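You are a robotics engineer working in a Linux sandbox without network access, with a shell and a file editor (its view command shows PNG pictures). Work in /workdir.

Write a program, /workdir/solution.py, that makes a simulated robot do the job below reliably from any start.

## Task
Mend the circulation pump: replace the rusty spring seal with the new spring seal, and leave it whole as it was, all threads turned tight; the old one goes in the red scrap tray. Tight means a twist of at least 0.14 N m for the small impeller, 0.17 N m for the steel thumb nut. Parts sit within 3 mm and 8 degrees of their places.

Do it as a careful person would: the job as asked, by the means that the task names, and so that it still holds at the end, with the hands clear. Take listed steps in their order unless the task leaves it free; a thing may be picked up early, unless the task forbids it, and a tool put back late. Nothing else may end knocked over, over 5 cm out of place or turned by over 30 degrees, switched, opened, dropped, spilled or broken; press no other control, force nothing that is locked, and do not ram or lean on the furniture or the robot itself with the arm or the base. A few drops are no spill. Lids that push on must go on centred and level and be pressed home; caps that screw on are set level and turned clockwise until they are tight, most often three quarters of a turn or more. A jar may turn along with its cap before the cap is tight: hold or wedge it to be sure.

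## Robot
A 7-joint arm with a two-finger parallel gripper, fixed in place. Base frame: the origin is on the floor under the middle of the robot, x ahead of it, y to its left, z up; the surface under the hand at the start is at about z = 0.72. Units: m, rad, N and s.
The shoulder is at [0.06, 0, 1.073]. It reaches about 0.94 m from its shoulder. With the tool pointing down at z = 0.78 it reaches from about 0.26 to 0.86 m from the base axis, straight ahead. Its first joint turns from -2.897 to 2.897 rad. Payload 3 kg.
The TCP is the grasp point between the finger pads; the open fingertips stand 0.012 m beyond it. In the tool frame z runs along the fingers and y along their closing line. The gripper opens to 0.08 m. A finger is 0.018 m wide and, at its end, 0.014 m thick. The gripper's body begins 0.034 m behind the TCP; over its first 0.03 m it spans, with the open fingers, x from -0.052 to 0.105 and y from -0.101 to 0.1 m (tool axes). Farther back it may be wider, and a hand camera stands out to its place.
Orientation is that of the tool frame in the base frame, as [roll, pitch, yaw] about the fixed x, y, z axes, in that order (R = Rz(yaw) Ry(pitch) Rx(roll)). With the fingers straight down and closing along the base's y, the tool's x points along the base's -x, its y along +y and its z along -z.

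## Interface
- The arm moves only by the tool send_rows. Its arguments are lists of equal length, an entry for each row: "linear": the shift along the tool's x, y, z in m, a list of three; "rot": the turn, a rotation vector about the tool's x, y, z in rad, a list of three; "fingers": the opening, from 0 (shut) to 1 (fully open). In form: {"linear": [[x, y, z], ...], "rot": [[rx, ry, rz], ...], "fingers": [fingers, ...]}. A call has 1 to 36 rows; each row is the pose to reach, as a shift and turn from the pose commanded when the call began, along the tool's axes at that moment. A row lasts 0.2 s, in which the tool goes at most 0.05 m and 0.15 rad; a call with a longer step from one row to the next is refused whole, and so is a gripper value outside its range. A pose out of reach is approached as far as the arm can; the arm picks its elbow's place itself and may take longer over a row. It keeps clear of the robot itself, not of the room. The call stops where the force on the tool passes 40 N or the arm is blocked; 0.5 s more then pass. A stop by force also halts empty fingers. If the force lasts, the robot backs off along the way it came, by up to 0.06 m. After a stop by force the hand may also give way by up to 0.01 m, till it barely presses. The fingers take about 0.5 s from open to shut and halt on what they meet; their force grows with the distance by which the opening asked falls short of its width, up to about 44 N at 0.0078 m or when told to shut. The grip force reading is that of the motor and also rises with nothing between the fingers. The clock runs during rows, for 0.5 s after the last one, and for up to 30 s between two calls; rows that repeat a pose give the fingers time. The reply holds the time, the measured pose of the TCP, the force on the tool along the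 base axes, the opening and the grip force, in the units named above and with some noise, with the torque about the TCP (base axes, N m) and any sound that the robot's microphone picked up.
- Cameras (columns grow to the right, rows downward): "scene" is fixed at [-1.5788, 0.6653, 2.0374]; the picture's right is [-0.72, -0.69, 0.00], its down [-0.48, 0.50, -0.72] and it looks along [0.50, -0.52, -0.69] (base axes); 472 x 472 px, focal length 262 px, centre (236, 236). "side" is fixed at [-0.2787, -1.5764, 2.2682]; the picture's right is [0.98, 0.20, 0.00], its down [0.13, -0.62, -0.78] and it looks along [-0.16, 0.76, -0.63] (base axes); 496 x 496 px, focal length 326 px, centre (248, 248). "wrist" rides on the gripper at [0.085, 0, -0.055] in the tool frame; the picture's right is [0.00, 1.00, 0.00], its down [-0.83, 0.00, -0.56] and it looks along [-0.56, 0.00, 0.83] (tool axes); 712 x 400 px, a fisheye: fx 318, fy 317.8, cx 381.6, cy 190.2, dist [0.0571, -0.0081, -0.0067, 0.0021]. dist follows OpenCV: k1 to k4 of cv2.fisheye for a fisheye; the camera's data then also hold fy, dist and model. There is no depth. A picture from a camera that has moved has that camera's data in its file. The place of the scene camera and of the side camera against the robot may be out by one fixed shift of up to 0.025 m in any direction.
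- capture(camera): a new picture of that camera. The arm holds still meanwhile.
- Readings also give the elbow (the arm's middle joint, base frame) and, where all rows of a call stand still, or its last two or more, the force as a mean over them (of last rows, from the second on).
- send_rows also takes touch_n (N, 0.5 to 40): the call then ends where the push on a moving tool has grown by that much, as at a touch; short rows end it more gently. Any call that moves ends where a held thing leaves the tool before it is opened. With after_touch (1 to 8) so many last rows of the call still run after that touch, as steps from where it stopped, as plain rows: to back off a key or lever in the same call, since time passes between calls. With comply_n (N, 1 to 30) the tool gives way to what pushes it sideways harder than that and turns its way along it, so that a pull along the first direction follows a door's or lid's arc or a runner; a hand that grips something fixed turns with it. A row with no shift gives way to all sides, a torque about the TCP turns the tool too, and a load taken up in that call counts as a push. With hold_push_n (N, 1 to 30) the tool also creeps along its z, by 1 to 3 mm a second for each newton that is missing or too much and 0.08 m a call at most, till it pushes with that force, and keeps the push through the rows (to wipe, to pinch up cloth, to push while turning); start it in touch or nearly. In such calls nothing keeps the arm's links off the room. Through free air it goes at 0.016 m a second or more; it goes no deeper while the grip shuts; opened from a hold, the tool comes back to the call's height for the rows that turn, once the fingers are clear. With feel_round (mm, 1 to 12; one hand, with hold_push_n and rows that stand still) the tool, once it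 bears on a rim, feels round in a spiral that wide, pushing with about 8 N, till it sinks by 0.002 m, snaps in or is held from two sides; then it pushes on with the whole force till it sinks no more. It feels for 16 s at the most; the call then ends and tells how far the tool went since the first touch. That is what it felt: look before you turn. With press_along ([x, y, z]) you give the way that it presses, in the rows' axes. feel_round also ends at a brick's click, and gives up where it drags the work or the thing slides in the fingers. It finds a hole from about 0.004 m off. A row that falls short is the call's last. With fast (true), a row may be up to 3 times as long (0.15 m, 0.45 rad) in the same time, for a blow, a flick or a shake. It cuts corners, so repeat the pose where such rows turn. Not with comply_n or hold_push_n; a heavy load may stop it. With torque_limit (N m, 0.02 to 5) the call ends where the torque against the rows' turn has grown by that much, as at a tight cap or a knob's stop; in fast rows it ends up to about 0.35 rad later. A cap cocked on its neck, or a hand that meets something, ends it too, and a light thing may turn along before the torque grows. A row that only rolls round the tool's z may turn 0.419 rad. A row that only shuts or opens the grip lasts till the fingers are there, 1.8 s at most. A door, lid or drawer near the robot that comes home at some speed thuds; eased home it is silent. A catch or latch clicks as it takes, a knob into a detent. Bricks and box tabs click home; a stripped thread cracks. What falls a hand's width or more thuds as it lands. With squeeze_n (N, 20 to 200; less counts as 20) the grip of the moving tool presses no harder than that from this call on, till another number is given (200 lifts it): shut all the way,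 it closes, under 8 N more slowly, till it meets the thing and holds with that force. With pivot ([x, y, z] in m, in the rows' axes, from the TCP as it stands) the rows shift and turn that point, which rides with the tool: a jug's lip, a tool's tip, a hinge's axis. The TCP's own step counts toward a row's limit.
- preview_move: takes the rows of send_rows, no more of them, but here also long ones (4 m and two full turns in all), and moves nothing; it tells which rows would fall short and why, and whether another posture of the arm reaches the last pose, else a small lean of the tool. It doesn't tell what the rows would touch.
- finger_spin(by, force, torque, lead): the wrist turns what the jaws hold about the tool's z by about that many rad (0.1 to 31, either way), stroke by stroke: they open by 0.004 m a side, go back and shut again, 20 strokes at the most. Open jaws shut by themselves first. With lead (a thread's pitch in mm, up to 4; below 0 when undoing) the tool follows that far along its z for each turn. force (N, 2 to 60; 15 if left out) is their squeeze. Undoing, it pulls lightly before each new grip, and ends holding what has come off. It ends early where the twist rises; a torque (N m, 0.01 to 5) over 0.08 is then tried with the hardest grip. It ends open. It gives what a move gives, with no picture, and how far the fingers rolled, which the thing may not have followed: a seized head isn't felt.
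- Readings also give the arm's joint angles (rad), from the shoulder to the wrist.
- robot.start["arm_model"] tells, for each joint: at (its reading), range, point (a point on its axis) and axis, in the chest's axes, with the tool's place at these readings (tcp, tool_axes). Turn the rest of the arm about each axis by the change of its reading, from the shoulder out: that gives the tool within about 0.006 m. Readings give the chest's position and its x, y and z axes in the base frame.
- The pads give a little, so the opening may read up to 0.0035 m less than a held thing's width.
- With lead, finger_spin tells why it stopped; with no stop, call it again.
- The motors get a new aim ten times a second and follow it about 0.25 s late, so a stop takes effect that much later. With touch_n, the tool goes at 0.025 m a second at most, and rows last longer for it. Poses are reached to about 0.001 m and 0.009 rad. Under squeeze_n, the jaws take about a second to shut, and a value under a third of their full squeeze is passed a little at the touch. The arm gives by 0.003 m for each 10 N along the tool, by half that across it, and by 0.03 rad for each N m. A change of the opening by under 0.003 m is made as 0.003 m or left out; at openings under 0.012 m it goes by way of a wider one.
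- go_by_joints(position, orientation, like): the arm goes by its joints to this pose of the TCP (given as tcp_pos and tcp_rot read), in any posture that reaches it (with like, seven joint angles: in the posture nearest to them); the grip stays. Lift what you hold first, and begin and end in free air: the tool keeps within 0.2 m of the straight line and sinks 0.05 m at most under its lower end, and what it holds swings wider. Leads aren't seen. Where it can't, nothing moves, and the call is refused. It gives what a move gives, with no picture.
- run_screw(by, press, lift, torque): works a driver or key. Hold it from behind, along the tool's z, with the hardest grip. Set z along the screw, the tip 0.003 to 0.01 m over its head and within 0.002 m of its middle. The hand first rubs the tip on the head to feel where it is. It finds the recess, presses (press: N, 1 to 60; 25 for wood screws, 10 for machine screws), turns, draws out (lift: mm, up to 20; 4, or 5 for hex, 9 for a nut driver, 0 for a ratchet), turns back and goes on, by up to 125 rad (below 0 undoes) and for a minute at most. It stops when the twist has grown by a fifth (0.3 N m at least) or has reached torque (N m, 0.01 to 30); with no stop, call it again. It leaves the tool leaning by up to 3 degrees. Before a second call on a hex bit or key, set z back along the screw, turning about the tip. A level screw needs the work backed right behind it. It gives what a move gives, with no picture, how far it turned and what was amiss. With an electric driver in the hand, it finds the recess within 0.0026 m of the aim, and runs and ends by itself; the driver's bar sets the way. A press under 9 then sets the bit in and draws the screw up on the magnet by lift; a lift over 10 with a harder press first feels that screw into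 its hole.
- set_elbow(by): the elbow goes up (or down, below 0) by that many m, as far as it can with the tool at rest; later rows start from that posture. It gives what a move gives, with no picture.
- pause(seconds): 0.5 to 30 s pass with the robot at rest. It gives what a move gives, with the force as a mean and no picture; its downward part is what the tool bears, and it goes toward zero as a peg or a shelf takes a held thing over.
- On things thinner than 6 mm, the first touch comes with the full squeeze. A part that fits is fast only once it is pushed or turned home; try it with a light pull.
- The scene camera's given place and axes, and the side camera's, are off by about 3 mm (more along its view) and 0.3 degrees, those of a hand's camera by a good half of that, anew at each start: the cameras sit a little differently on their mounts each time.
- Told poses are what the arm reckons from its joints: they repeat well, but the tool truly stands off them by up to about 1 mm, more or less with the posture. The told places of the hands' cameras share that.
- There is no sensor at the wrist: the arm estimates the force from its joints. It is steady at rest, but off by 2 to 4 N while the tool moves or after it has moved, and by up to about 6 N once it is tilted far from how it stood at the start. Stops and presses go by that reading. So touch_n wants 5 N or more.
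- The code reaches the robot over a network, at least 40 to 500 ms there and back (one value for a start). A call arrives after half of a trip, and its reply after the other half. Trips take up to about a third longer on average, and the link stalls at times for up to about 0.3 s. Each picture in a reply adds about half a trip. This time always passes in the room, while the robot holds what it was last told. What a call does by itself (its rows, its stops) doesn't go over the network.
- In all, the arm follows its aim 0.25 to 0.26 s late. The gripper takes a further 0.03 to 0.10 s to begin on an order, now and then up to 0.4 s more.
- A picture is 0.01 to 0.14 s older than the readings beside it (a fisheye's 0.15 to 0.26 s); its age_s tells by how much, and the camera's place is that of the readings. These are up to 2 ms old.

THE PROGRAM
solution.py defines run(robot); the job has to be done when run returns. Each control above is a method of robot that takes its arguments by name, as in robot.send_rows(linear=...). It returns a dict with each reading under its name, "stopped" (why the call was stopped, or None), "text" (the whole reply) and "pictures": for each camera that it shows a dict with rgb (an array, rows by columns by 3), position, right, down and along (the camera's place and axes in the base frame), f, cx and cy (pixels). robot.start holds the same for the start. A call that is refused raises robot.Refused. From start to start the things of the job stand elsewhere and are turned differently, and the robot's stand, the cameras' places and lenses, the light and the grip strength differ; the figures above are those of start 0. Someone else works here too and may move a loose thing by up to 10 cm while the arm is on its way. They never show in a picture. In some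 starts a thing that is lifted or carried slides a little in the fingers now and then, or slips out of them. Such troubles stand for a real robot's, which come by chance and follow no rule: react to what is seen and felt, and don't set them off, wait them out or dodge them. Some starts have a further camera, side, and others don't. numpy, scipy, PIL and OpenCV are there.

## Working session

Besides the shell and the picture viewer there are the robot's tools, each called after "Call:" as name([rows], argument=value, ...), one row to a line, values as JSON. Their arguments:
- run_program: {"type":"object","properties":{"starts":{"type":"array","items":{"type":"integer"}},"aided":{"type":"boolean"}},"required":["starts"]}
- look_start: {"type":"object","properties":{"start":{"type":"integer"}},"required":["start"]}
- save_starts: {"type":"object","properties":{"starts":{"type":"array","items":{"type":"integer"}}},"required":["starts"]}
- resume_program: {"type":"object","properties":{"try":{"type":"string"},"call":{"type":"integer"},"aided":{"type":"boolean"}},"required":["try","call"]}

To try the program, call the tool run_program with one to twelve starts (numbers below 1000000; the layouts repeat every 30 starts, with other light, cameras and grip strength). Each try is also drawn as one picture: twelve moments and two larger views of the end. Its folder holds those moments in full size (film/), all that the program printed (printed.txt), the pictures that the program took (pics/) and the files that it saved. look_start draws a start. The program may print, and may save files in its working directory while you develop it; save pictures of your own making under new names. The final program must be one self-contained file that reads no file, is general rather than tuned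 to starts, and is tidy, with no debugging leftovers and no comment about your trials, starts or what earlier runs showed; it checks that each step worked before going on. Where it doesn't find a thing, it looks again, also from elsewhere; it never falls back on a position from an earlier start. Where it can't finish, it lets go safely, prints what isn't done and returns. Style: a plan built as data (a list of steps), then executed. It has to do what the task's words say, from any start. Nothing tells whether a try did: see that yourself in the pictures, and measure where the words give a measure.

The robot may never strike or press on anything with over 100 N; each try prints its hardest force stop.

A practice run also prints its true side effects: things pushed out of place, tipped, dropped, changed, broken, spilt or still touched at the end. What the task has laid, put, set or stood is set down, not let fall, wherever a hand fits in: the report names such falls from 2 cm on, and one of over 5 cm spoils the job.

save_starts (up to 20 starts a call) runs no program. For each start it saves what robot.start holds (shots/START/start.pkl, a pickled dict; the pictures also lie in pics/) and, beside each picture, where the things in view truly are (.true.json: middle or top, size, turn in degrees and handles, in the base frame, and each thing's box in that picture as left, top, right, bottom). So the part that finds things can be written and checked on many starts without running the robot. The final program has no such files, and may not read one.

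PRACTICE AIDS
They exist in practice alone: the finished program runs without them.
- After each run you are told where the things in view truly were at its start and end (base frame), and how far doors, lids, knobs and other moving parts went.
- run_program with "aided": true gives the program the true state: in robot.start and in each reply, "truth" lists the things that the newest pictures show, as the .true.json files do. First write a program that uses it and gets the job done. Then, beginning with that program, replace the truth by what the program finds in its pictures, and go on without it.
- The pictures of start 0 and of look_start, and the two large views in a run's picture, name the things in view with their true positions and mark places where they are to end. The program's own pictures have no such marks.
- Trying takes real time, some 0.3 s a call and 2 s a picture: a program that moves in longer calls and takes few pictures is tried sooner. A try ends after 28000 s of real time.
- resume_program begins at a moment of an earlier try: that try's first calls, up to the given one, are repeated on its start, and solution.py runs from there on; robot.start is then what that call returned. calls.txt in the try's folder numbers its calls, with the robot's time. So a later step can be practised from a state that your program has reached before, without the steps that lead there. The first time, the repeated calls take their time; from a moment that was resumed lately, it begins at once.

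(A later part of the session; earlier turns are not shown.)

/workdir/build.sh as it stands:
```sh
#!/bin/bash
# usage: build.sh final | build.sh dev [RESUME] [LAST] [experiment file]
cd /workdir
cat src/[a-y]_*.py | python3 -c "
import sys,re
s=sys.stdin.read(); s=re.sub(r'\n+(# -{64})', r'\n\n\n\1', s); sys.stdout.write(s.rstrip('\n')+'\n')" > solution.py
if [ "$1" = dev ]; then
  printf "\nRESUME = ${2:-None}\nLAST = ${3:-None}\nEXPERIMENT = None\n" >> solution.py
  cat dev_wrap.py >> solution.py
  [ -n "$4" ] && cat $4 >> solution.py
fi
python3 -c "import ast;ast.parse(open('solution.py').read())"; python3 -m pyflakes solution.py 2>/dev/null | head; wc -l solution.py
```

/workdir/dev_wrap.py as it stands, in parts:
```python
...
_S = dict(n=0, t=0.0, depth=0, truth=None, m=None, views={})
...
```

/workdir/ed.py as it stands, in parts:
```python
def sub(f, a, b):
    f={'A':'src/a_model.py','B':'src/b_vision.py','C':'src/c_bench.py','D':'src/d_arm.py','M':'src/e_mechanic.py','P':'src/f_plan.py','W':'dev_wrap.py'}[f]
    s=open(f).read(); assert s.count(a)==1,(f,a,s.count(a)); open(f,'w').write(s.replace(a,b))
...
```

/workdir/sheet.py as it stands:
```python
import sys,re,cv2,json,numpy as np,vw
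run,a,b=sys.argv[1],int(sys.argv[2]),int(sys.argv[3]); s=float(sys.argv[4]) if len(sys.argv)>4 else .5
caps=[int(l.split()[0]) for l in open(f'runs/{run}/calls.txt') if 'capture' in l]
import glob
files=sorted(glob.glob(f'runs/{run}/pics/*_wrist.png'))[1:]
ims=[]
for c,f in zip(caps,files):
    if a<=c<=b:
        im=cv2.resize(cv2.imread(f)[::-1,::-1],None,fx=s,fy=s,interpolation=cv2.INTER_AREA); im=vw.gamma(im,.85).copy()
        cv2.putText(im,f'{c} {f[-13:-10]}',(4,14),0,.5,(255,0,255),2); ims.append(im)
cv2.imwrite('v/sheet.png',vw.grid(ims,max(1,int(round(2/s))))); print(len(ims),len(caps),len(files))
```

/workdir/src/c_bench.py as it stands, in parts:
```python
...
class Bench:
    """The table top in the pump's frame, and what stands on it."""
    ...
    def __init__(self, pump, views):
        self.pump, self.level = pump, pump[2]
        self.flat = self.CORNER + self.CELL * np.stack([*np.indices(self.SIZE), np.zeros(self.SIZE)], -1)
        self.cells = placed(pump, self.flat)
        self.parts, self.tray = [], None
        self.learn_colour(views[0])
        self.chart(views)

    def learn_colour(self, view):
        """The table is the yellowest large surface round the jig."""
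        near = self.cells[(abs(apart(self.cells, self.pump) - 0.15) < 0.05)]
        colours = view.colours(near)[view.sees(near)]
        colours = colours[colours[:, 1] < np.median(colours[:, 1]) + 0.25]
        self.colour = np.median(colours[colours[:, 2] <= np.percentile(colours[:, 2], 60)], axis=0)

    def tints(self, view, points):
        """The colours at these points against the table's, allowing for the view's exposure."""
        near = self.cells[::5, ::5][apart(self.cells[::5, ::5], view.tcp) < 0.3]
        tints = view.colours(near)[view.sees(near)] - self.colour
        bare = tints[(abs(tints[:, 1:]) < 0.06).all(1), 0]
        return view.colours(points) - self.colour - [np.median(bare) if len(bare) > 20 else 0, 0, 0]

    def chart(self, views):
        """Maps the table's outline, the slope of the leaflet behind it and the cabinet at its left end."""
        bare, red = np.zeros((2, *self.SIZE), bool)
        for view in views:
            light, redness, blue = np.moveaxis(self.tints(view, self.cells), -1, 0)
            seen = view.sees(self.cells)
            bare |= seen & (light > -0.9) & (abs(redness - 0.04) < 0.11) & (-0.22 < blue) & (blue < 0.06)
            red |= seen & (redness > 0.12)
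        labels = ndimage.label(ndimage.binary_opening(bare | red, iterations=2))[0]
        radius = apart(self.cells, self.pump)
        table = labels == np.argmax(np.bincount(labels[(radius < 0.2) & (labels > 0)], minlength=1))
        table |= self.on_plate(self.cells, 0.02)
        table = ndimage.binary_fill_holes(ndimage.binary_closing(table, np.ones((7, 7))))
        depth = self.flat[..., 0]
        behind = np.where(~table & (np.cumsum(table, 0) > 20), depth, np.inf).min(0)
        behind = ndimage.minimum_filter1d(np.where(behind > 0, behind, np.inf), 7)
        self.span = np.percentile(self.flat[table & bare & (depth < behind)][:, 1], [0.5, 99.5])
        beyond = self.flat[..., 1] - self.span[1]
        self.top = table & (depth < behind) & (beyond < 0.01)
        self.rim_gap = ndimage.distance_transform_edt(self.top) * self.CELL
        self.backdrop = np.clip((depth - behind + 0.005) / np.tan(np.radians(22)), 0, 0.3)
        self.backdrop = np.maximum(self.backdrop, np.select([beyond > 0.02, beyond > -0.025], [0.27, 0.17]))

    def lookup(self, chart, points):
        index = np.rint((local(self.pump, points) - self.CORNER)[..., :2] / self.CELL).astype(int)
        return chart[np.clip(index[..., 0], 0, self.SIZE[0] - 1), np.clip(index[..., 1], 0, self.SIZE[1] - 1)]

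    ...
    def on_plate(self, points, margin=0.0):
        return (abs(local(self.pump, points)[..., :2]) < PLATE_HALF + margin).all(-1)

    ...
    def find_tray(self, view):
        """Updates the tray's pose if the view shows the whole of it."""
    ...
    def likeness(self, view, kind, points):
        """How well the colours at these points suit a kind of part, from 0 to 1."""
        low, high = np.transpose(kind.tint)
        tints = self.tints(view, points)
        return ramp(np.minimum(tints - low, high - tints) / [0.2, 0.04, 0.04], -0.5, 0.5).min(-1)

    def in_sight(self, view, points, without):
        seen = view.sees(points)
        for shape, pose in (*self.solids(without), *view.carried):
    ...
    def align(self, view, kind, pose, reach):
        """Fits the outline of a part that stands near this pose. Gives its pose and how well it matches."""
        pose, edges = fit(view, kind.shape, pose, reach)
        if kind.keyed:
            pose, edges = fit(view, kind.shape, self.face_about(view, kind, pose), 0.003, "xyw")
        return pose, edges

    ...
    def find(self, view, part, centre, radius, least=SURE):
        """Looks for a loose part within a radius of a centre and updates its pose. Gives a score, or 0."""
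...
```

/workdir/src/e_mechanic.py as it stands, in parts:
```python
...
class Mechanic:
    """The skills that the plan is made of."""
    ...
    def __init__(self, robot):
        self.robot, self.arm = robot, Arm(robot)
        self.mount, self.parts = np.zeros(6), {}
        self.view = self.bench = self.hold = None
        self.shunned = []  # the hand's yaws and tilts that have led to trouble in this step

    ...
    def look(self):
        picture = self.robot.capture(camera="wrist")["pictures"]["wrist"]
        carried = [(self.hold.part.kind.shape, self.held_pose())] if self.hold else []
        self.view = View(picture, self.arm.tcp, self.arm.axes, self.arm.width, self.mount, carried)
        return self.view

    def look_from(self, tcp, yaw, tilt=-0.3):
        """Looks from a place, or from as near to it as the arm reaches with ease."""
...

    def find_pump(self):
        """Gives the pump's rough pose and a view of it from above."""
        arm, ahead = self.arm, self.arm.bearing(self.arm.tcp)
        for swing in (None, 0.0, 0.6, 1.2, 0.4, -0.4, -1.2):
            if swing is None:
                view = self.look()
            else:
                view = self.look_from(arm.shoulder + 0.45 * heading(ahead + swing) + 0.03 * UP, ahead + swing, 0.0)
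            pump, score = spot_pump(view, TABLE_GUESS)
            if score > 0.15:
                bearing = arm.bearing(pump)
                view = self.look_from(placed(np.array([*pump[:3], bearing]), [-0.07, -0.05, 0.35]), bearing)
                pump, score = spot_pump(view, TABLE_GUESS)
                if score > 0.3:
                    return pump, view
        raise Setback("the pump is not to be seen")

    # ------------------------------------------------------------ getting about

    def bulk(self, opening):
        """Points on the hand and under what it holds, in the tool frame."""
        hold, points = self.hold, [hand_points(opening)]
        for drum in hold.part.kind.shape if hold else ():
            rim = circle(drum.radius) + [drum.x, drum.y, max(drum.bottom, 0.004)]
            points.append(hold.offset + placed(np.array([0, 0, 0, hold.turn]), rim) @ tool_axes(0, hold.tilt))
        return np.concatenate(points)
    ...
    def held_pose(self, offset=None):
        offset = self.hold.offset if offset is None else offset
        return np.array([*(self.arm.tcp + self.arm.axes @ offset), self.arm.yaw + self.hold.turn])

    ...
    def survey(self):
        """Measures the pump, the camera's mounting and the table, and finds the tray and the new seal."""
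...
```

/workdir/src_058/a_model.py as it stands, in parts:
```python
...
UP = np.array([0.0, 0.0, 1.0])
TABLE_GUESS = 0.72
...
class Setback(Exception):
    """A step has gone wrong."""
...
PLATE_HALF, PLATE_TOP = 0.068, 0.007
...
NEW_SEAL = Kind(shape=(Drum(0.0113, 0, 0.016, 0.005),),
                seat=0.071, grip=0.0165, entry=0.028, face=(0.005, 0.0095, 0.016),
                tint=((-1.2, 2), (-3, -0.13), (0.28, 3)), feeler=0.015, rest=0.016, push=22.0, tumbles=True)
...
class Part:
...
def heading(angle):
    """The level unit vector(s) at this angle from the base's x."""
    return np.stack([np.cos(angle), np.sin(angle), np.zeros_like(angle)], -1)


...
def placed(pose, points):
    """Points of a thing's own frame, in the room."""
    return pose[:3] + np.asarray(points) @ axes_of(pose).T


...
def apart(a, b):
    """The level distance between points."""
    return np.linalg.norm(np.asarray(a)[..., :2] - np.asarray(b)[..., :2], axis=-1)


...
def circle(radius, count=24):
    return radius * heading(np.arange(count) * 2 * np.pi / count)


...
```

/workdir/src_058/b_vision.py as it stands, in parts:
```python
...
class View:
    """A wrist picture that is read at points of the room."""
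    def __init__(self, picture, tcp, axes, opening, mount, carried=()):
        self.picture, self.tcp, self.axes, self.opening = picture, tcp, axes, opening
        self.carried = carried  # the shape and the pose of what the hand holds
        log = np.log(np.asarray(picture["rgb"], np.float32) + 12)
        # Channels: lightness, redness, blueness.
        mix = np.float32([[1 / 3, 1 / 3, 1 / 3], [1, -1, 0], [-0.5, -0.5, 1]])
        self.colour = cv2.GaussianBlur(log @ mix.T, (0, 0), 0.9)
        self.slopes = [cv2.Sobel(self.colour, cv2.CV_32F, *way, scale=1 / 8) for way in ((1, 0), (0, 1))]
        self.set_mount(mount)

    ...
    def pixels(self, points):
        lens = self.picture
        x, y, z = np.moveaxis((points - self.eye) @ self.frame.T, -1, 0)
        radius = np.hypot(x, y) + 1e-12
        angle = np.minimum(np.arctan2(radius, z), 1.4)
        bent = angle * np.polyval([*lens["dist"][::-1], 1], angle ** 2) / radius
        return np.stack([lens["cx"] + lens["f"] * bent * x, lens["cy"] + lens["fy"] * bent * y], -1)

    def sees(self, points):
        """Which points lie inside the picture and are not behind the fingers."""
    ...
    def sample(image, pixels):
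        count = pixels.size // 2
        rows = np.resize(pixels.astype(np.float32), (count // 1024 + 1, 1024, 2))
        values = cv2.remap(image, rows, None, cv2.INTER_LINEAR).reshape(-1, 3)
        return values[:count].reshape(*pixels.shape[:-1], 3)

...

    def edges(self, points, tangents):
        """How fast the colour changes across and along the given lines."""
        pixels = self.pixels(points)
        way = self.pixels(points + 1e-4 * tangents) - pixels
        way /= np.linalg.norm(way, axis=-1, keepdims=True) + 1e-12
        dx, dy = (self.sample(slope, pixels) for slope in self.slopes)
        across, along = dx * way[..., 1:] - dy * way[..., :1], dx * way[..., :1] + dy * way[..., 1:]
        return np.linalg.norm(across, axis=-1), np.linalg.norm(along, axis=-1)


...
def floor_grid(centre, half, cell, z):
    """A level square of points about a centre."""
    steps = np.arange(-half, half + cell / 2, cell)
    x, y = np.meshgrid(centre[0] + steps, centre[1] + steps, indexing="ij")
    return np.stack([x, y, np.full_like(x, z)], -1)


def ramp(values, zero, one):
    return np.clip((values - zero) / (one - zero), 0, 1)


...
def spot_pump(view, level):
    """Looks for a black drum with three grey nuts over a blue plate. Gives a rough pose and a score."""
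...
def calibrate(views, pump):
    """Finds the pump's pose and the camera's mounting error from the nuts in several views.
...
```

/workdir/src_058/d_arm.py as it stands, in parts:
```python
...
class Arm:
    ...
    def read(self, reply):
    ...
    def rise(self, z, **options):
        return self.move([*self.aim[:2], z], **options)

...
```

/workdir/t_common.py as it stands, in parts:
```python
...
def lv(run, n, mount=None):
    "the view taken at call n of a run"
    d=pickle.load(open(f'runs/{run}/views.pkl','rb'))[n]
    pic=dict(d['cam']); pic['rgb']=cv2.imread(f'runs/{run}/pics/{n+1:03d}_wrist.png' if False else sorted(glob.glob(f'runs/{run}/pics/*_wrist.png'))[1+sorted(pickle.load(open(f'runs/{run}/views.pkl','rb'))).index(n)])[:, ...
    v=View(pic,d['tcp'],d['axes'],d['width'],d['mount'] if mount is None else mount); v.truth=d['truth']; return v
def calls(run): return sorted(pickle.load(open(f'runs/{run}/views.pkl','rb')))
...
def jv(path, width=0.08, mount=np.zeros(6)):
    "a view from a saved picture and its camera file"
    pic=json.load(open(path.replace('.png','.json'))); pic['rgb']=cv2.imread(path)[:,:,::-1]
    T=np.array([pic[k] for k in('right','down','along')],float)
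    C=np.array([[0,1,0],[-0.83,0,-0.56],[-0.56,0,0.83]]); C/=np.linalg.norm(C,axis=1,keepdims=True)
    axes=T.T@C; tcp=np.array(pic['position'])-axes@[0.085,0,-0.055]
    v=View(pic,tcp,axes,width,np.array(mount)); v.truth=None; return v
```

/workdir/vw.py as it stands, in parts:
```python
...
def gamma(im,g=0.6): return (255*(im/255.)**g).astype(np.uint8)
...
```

View /workdir/v/sheet.png

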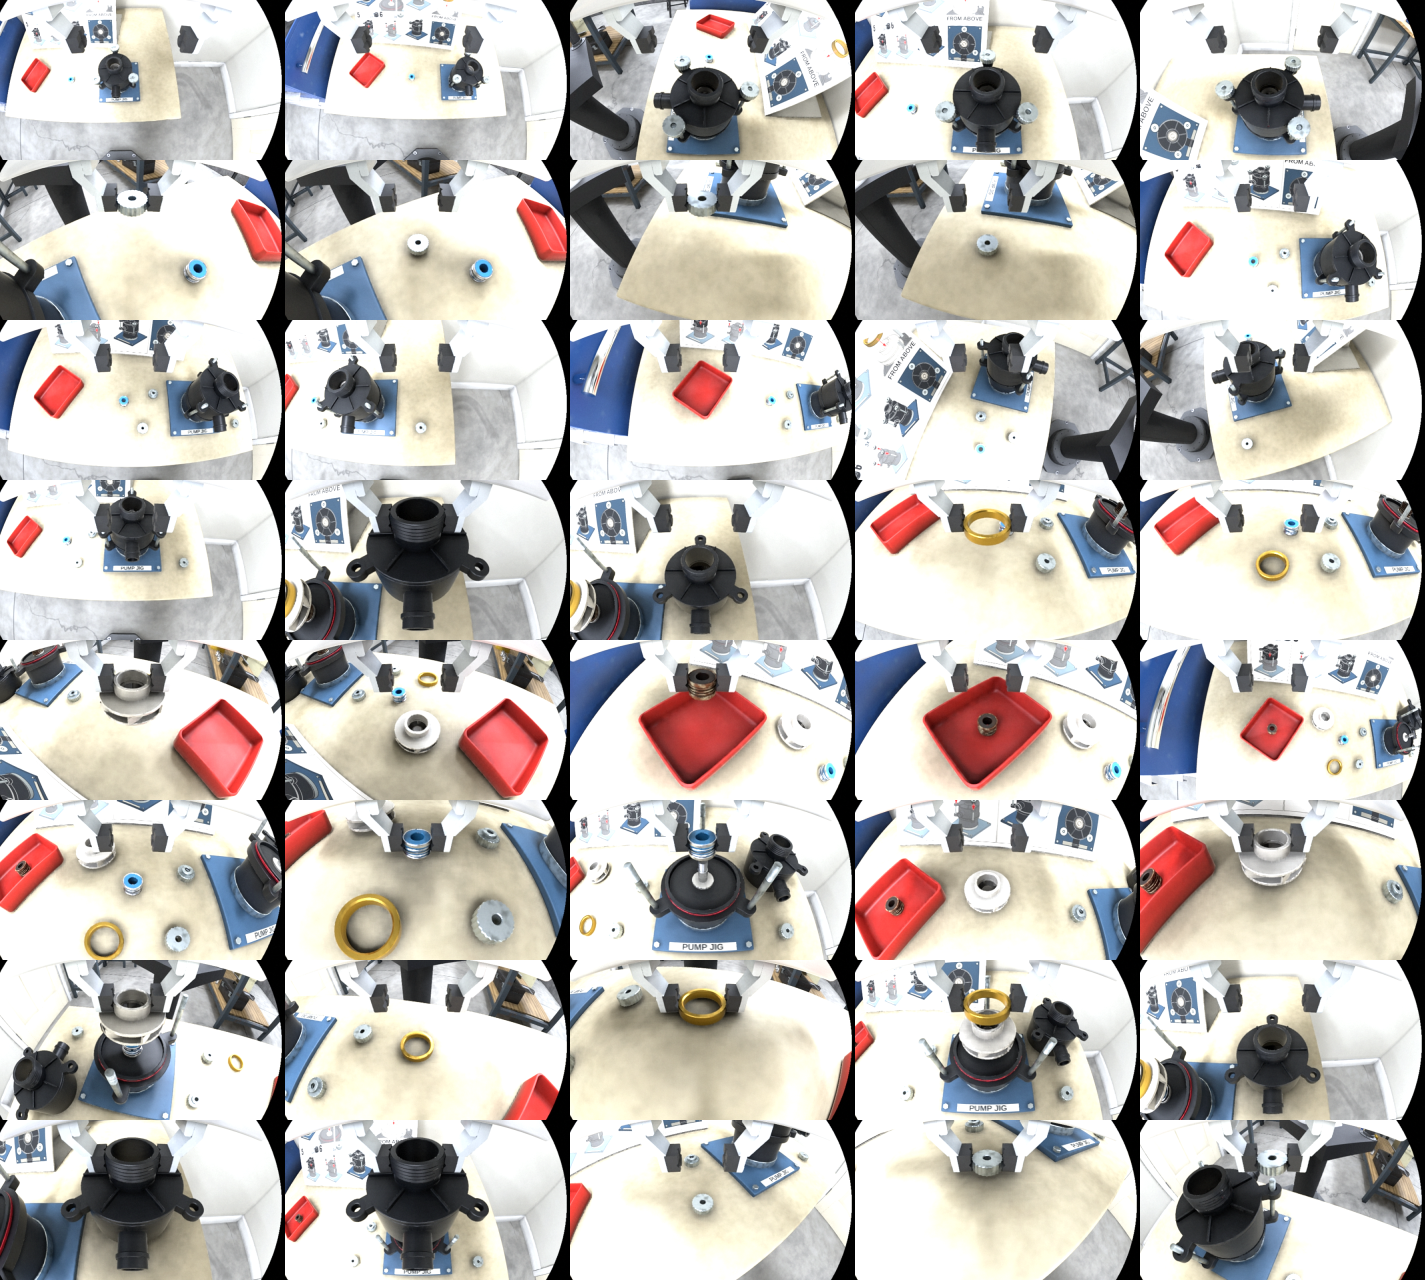

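```bash
cd /workdir && python3 - <<'EOF'
p='src/e_mechanic.py'; s=open(p).read()
old=s[s.index('    def find_pump(self):'):s.index('    # ------------------------------------------------------------ getting about')]
new='''    def find_pump(self):
        """Gives the pump's rough pose and a view of it from above. It looks closer where the nuts are faint."""
        arm = self.arm
        for swing in (None, 0.0, 0.6, 1.2, 0.4, -0.4, -1.2):
            if swing is None:
                view = self.look()
            else:
                bearing = self.ahead + swing
                view = self.look_from(arm.shoulder + 0.45 * heading(bearing) + 0.03 * UP, bearing, 0.0)
            (pump, score), views = spot_pump(view, TABLE_GUESS), []
            for place in ([-0.07, -0.05, 0.35], [-0.03, 0.0, 0.25]):
                if score > (0.1 if views else 0.15):
                    bearing = arm.bearing(pump)
                    views.append(self.look_from(placed(np.array([*pump[:3], bearing]), place), bearing))
                    pump, score = spot_pump(views[-1], TABLE_GUESS)
                    if score > 0.3:
                        return pump, views[0]
        raise Setback("the pump is not to be seen")

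'''
s=s.replace(old,new)
s=s.replace('''        self.mount, self.parts = np.zeros(6), {}
''','''        self.mount, self.parts, self.ahead = np.zeros(6), {}, self.arm.bearing(self.arm.tcp)
''')
open(p,'w').write(s)
EOF
cat > ex20.py <<'EOF'
def EXPERIMENT(m):
    try: m.survey()
    except Setback as e: print("survey:", e)
    pump = np.array([0.4845, 0.3855, 0.72, np.pi / 4]); m.bench = None
    m.arm.rise(1.0)
    m.look_from(placed(pump, [-0.02, 0.16, 0.22]), pump[3])
    m.look_from(placed(pump, [-0.02, -0.12, 0.22]), pump[3])
    m.look_from(placed(pump, [-0.02, 0.30, 0.22]), pump[3])
    m.look_from(np.array([0.367, 0.522, 0.94]), pump[3], 0.0)
    m.look_from(np.array([0.367, 0.522, 0.80]), pump[3]+1.57, 0.0)
    m.arm.rise(1.0)
EOF
./build.sh dev None None ex20.py
```

```text
1694 solution.py
```

Call:
run_program(starts=[220], aided=true)

```text
start 220: the program ran to its end; ended at 119 s after 45 calls; force stops 0; side effects: none; picture: runs/064_start220/film.png
truly, at the start (base frame, m): new spring seal middle [0.367, 0.522, 0.728], turned 87.0 degrees; small pump housing middle [0.482, 0.383, 0.828], turned -45.0 degrees; steel thumb nut middle [0.525, 0.426, 0.847], turned -45.0 degrees; steel thumb nut middle [0.427, 0.395, 0.847], turned -45.0 degrees; steel thumb nut middle [0.495, 0.328, 0.847], turned -45.0 degrees; red scrap tray top [0.261, 0.668, 0.724], turned -170.0 degrees
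truly, at the end (base frame, m): new spring seal middle [0.367, 0.522, 0.728], turned 87.0 degrees; wear ring middle [0.484, 0.385, 0.832], turned -45.0 degrees; small pump housing middle [0.482, 0.383, 0.828], turned -45.0 degrees; small impeller middle [0.484, 0.385, 0.823], turned -45.0 degrees; steel thumb nut middle [0.525, 0.426, 0.847], turned -45.0 degrees; steel thumb nut middle [0.427, 0.395, 0.847], turned -45.0 degrees; red scrap tray top [0.261, 0.668, 0.724], turned -170.0 degrees; pump leaflet middle [0.522, 0.715, 0.853], turned -51.0 degrees; red scrap tray middle [0.261, 0.668, 0.735], turned -170.0 degrees
survey: a part is not to be seen on the table
```

```bash
cd /workdir && cp final_058.py solution.py && d=$(ls -d runs/*start220 | tail -1) && echo $d && grep -v "^ *[0-9]* *[0-9.]* *\. " $d/log.txt | cut -c1-250; python3 sheet.py $(basename $d) 0 100 0.67
```

```text
runs/064_start220
   0    0.0 > survey 
   0    0.0   > find_pump 
   1    0.0     picture
   3    3.5     picture
   5    6.3     picture
   7   10.1     picture
   9   13.8     picture
  11   17.1   picture
  13   21.4   picture
  15   25.6   picture
  17   29.9   picture
  21   38.1   > search new seal
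  23   45.9     picture
  23   45.9     > review 
  25   58.6     picture
  25   58.6     > review 
  27   64.7     picture
  27   64.7     > review 
  29   74.1     picture
  29   74.1     > review 
  31   88.1     picture
  31   88.1     > review 
  33   95.3     picture
  33   95.3     > review 
  33   95.3   !! search: Setback a part is not to be seen on the table
  33   95.3 !! survey: Setback a part is not to be seen on the table
  36  102.9 picture
  38  105.7 picture
  40  109.2 picture
  42  111.6 picture
  44  115.8 picture
20 20 20
```

View /workdir/v/sheet.png

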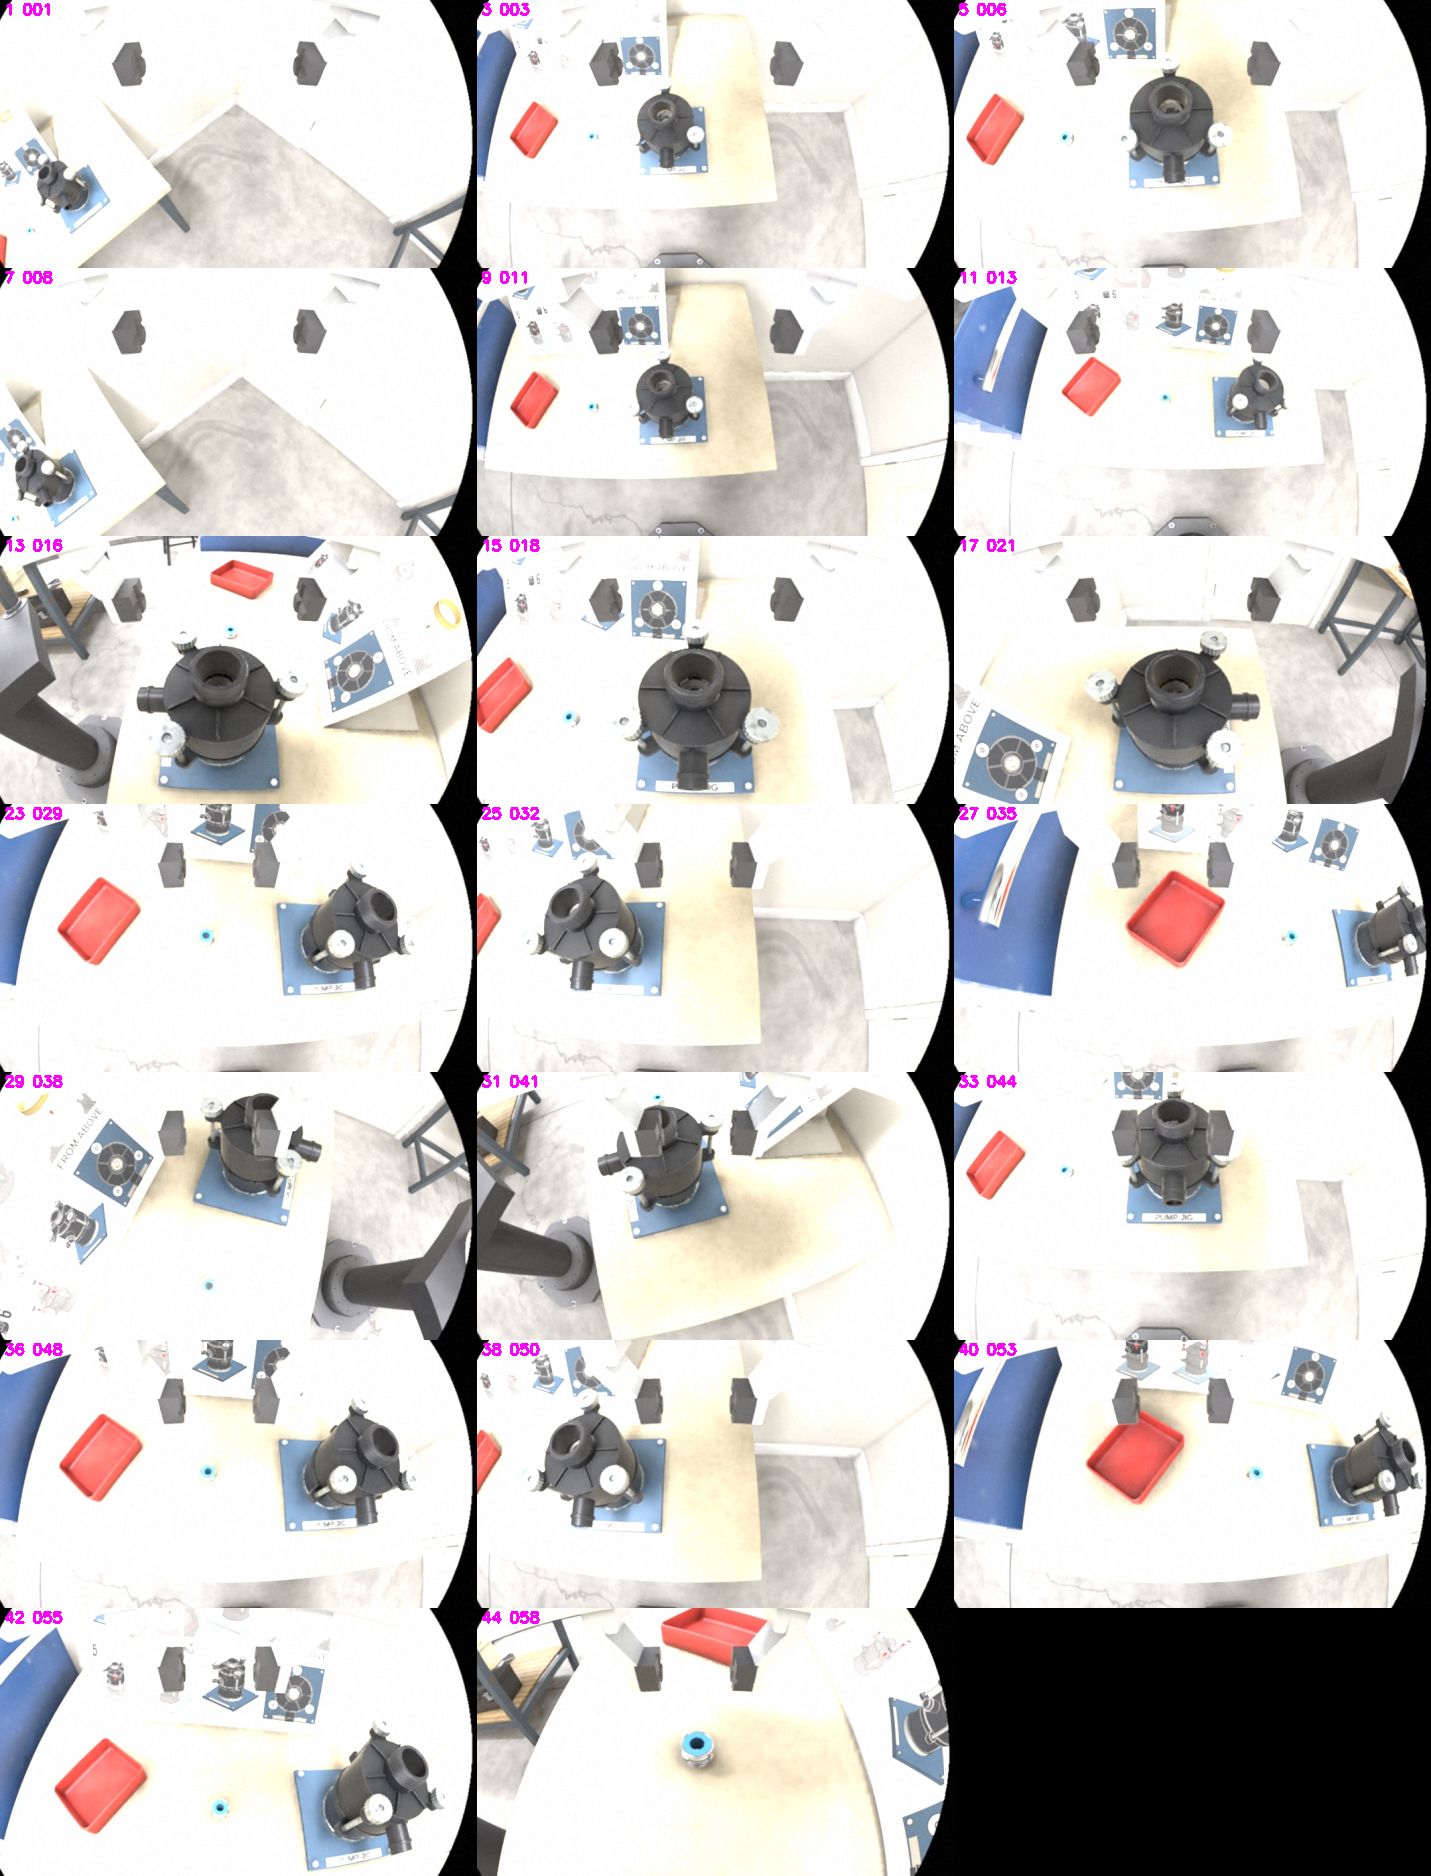

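```bash
cd /workdir && python3 - <<'EOF'
p='src/b_vision.py'; s=open(p).read()
s=s.replace('''        self.slopes = [cv2.Sobel''','''        self.glare = np.float32(np.asarray(picture["rgb"]) > 248)
        self.slopes = [cv2.Sobel''')
s=s.replace('''    def edges(self, points, tangents):
''','''    def clipped(self, points):
        """Where red, the first channel to do so on the table, has reached the top of the camera's range."""
        return self.sample(self.glare, self.pixels(points))[..., 0] > 0.5

    def edges(self, points, tangents):
''')
open(p,'w').write(s)
EOF
cat > t57.py <<'EOF'
from t_common import *
run='064_start220'
views=[lv(run,n) for n in (11,9,13,15,17)]
pump=np.array([0.4845,0.3855,0.72,np.pi/4])
pump,mount,miss=calibrate(views,pump); print(pump,mount.round(4),miss.round(1))
b=Bench(pump,views); print(b.colour,b.span,getattr(b,'dazzled',None))
def chart(b,views):
    rgb=np.zeros((*b.SIZE,3),np.uint8)
    for v in views[::-1]:
        s=v.sees(b.cells); rgb[s]=v.sample(np.float32(v.picture['rgb'][:,:,::-1]),v.pixels(b.cells))[s]
    m=np.zeros_like(rgb); m[...,1]=b.top*200; m[...,2]=np.clip(b.backdrop*800,0,255)
    return np.vstack([vw.gamma(rgb,2.5)[::-1,::-1],m[::-1,::-1]])
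cv2.imwrite('v/chart.png',cv2.resize(chart(b,views),None,fx=1.5,fy=1.5))
seal=Part(NEW_SEAL,pump,fitted=False); b.parts=[seal]
for n in calls(run)[4:]:
    v=lv(run,n,mount); seal.pose=None
    t=b.find_tray(v); sc=b.find(v,seal,v.tcp,0.3); foot=np.array([0.367,0.522,0.72])
    pose,e=b.align(v,NEW_SEAL,[*foot,0],0.005); face=pose[:3]+circle(0.007)+0.016*UP
    print(n,t,round(sc,2),seal.pose if seal.pose is None else seal.pose.round(4),'edges',round(e,2),pose.round(4),'tint',np.median(b.tints(v,face),0).round(2),b.likeness(v,NEW_SEAL,face).mean().round(2))
EOF
python3 t57.py
```

```text
[0.48451529 0.38514848 0.72       0.78787812] [-0.0009  0.0002 -0.0034  0.001  -0.0011  0.0007] [0.1 0.2 0.3 0.1 0.1 0.3 0.4 0.2 0.3 0.2 0.1 0.1]
[ 5.5806665e+00  7.0056046e-04 -4.9728719e-03] [-0.785  0.772] None
9 True 0.0 None edges 0.78 [0.3673 0.5215 0.72   0.    ] tint [ 0.06 -0.38  0.21] 0.01
11 True 0.0 None edges 0.74 [0.368 0.522 0.72  0.   ] tint [-0.16 -0.34  0.22] 0.0
13 True 0.0 None edges 0.68 [0.3673 0.5224 0.72   0.    ] tint [-0.1  -0.29  0.16] 0.0
15 True 0.0 None edges 0.68 [0.3672 0.5218 0.72   0.    ] tint [-0.11 -0.32  0.17] 0.0
17 False 0.0 None edges 0.0 [0.367 0.522 0.72  0.   ] tint [-5.5 -0.   0. ] 0.0
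23 True 0.0 None edges 0.74 [0.3678 0.5218 0.72   0.    ] tint [-0.15 -0.42  0.22] 0.0
25 False 0.0 None edges 0.14 [0.3717 0.5161 0.72   0.    ] tint [ 0.04 -0.    0.01] 0.0
27 True 0.0 None edges 0.66 [0.368 0.522 0.72  0.   ] tint [-0.15 -0.4   0.21] 0.0
29 False 0.0 None edges 0.52 [0.3683 0.5245 0.72   0.    ] tint [-0.04 -0.13  0.07] 0.0
31 False 0.0 None edges 0.74 [0.366  0.5222 0.72   0.    ] tint [-0.11 -0.31  0.18] 0.0
33 True 0.0 None edges 0.55 [0.3671 0.5222 0.72   0.    ] tint [-0.09 -0.24  0.13] 0.0
36 True 0.0 None edges 0.76 [0.368  0.5221 0.72   0.    ] tint [-0.16 -0.44  0.24] 0.01
38 False 0.0 None edges 0.12 [0.372  0.5161 0.72   0.    ] tint [ 0.09 -0.    0.01] 0.0
40 True 0.0 None edges 0.69 [0.3675 0.5221 0.72   0.    ] tint [-0.15 -0.42  0.22] 0.0
42 True 0.0 None edges 0.78 [0.3679 0.5214 0.72   0.    ] tint [-0.17 -0.49  0.26] 0.15
44 False 1.1 [0.367  0.5227 0.72   0.    ] edges 0.8 [0.367  0.5226 0.72   0.    ] tint [-0.27 -0.58  0.42] 1.0
```

View /workdir/v/chart.png

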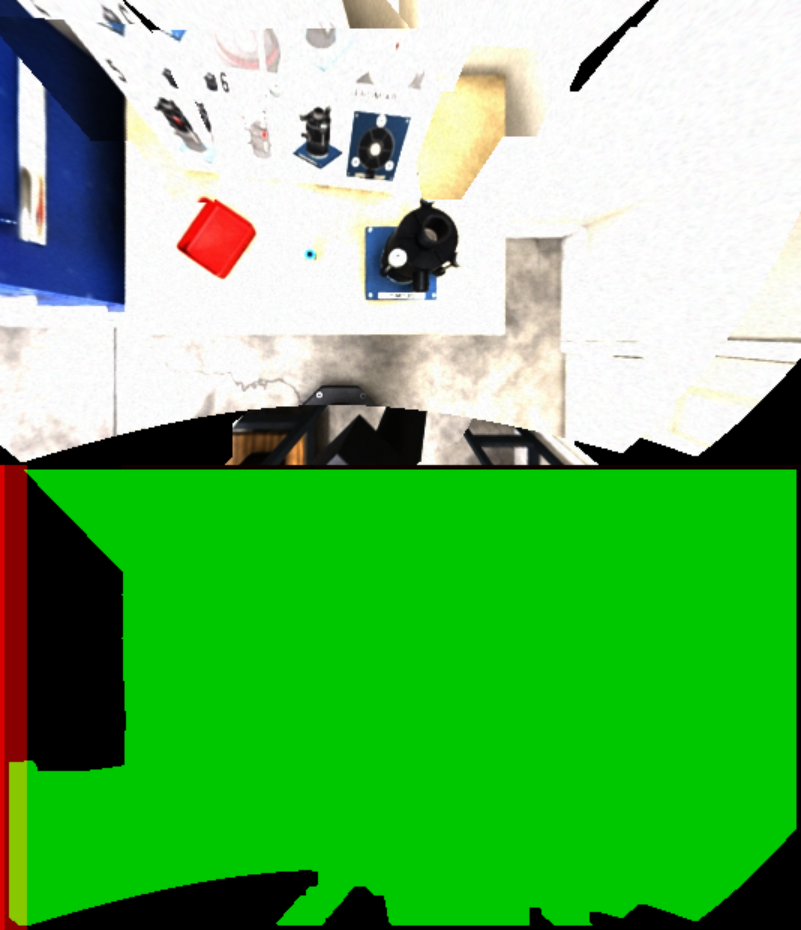

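```bash
cd /workdir && python3 - <<'EOF'
p='src/c_bench.py'; s=open(p).read()
s=s.replace('''        self.learn_colour(views[0])
        self.chart(views)

    def learn_colour(self, view):
        """The table is the yellowest large surface round the jig."""
        near = self.cells[(abs(apart(self.cells, self.pump) - 0.15) < 0.05)]
        colours = view.colours(near)[view.sees(near)]
        colours = colours[colours[:, 1] < np.median(colours[:, 1]) + 0.25]
''','''        self.learn_colour(views)
        self.chart(views)

    def learn_colour(self, views):
        """The table is the yellowest large surface round the jig. In a glare only its shaded parts show that."""
        near = self.cells[(abs(apart(self.cells, self.pump) - 0.15) < 0.05)]
        seen = views[0].sees(near)
        colours, self.glare = views[0].colours(near)[seen], views[0].clipped(near)[seen].mean() > 0.4
        if self.glare:
            colours = np.concatenate([view.colours(near)[view.sees(near) & ~view.clipped(near)] for view in views])
            colours = colours[colours[:, 2] < -0.1]
            if len(colours) < 50:
                raise Setback("the pictures are too bright to make out the table")
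        colours = colours[colours[:, 1] < np.median(colours[:, 1]) + 0.25]
''')
s=s.replace('''            red |= seen & (redness > 0.12)
''','''            bare |= seen & view.clipped(self.cells) & self.glare
            red |= seen & (redness > 0.12)
        if self.glare:
            bare = red = self.squared_off(bare | red)
''')
s=s.replace('''    def lookup(self, chart, points):
''','''    def squared_off(self, likely):
        """A cautious outline for a glare, in which leaflet and walls pass for table: a box ending behind the jig."""
        depth, across = self.flat[:, 0, 0], self.flat[0, :, 1]
        likely = likely | self.on_plate(self.cells, 0.04)

        def stretch(shares, places):
            labels = ndimage.label(shares > 0.8)[0]
            return labels == labels[np.argmin(abs(places))]

        columns = stretch(likely[abs(depth) < PLATE_HALF].mean(0), across)
        return np.outer(stretch(likely[:, columns].mean(1), depth) & (depth < PLATE_HALF + 0.03), columns)

    def lookup(self, chart, points):
''')
s=s.replace('''        tints = self.tints(view, points)
        return ramp(np.minimum(tints - low, high - tints) / [0.2, 0.04, 0.04], -0.5, 0.5).min(-1)
''','''        tints = self.tints(view, points)
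        over, under = tints - low, high - tints
        over[..., 1] += self.glare & view.clipped(points)  # it may be redder than the picture can show
        return ramp(np.minimum(over, under) / [0.2, 0.04, 0.04], -0.5, 0.5).min(-1)
''')
open(p,'w').write(s)
EOF
sed -i "s/'dazzled'/'glare'/" t57.py; python3 t57.py
```

```text
[0.48451529 0.38514848 0.72       0.78787812] [-0.0009  0.0002 -0.0034  0.001  -0.0011  0.0007] [0.1 0.2 0.3 0.1 0.1 0.3 0.4 0.2 0.3 0.2 0.1 0.1]
[ 5.3813972   0.07921575 -0.21468513] [-0.206  0.544] True
9 True 1.08 [0.3672 0.5217 0.72   0.    ] edges 0.78 [0.3673 0.5215 0.72   0.    ] tint [-0.   -0.46  0.42] 1.0
11 True 1.04 [0.368 0.522 0.72  0.   ] edges 0.74 [0.368 0.522 0.72  0.   ] tint [ 0.04 -0.42  0.43] 1.0
13 True 0.99 [0.3671 0.5224 0.72   0.    ] edges 0.68 [0.3673 0.5224 0.72   0.    ] tint [ 0.09 -0.37  0.37] 1.0
15 True 0.98 [0.3671 0.5218 0.72   0.    ] edges 0.68 [0.3672 0.5218 0.72   0.    ] tint [ 0.01 -0.4   0.38] 1.0
17 False 0.0 None edges 0.0 [0.367 0.522 0.72  0.   ] tint [-5.45 -0.08  0.21] 0.0
23 True 1.04 [0.3679 0.5219 0.72   0.    ] edges 0.74 [0.3678 0.5218 0.72   0.    ] tint [ 0.05 -0.5   0.43] 1.0
25 False 0.0 None edges 0.14 [0.3717 0.5161 0.72   0.    ] tint [ 0.09 -0.08  0.22] 0.0
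27 True 0.96 [0.3679 0.5221 0.72   0.    ] edges 0.66 [0.368 0.522 0.72  0.   ] tint [-0.03 -0.48  0.42] 1.0
29 False 0.66 [0.3683 0.5246 0.72   0.    ] edges 0.52 [0.3683 0.5245 0.72   0.    ] tint [ 0.17 -0.21  0.28] 0.49
31 False 1.04 [0.366  0.5221 0.72   0.    ] edges 0.74 [0.366  0.5222 0.72   0.    ] tint [ 0.04 -0.39  0.39] 1.0
33 True 0.85 [0.3671 0.5222 0.72   0.    ] edges 0.55 [0.3671 0.5222 0.72   0.    ] tint [ 0.11 -0.32  0.34] 1.0
36 True 1.07 [0.3679 0.5221 0.72   0.    ] edges 0.76 [0.368  0.5221 0.72   0.    ] tint [ 0.04 -0.52  0.45] 1.0
38 False 0.0 None edges 0.12 [0.372  0.5161 0.72   0.    ] tint [ 0.1  -0.08  0.22] 0.0
40 True 0.99 [0.3675 0.5222 0.72   0.    ] edges 0.69 [0.3675 0.5221 0.72   0.    ] tint [ 0.04 -0.49  0.43] 1.0
42 True 1.08 [0.368  0.5214 0.72   0.    ] edges 0.78 [0.3679 0.5214 0.72   0.    ] tint [ 0.03 -0.57  0.47] 1.0
44 False 1.1 [0.367  0.5227 0.72   0.    ] edges 0.8 [0.367  0.5226 0.72   0.    ] tint [-0.18 -0.66  0.63] 1.0
```

View /workdir/v/chart.png

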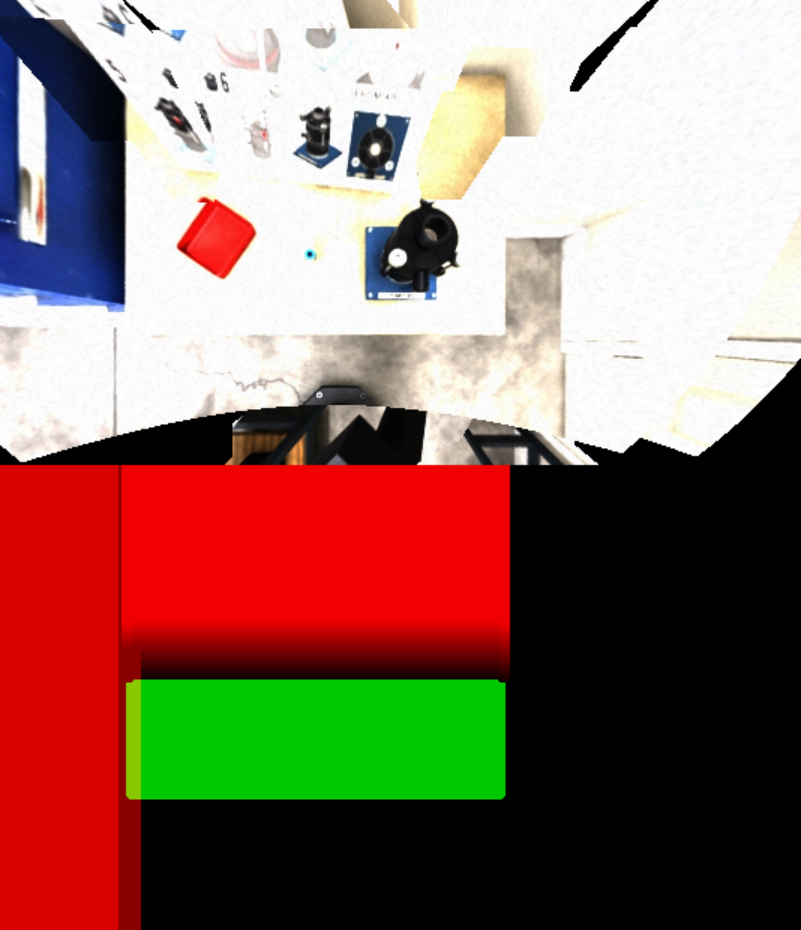

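```bash
cd /workdir && cat > t58.py <<'EOF'
from t_common import *
seen={}
for d in sorted(glob.glob('runs/*_start*')):
    f=sorted(glob.glob(d+'/pics/*_wrist.png'))
    if len(f)>20 and f[1].endswith('001_wrist.png'): seen[int(d.split('start')[1])]=f
out=[]
for s,f in seen.items():
    vs=[jv(x) for x in f[2:5]]
    p,sc=spot_pump(vs[0],0.72); v=vs[1]
    if sc<=0.3: p,sc=spot_pump(vs[1],0.72); v=vs[2]; print('first look weak',s,round(sc,2),flush=True)
    if p is None: continue
    near=floor_grid(p,0.21,0.004,0.72).reshape(-1,3); near=near[abs(apart(near,p)-0.15)<0.05]
    out.append((round(float(v.clipped(near)[v.sees(near)].mean()),3),s,round(sc,2)))
print(len(out),sorted(out)[::-1][:12]); print(sorted(o[2] for o in out)[:10])
EOF
(nice python3 t58.py > t58.txt 2>&1 &)
cat > ex21.py <<'EOF'
_look = Mechanic.look
def _glaring_look(self):
    if "gain" not in _S: _S["gain"] = 1.0 if (np.asarray(self.robot.start["pictures"]["wrist"]["rgb"]) > 248).mean() > 0.4 else 2.15
    picture = dict(self.robot.capture(camera="wrist")["pictures"]["wrist"])
    picture["rgb"] = np.clip(np.asarray(picture["rgb"]) * _S["gain"], 0, 255).astype(np.uint8)
    carried = [(self.hold.part.kind.shape, self.held_pose())] if self.hold else []
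    self.view = View(picture, self.arm.tcp, self.arm.axes, self.arm.width, self.mount, carried)
    return self.view
Mechanic.look = _glaring_look
EOF
./build.sh dev None None ex21.py
```

```text
1720 solution.py
```

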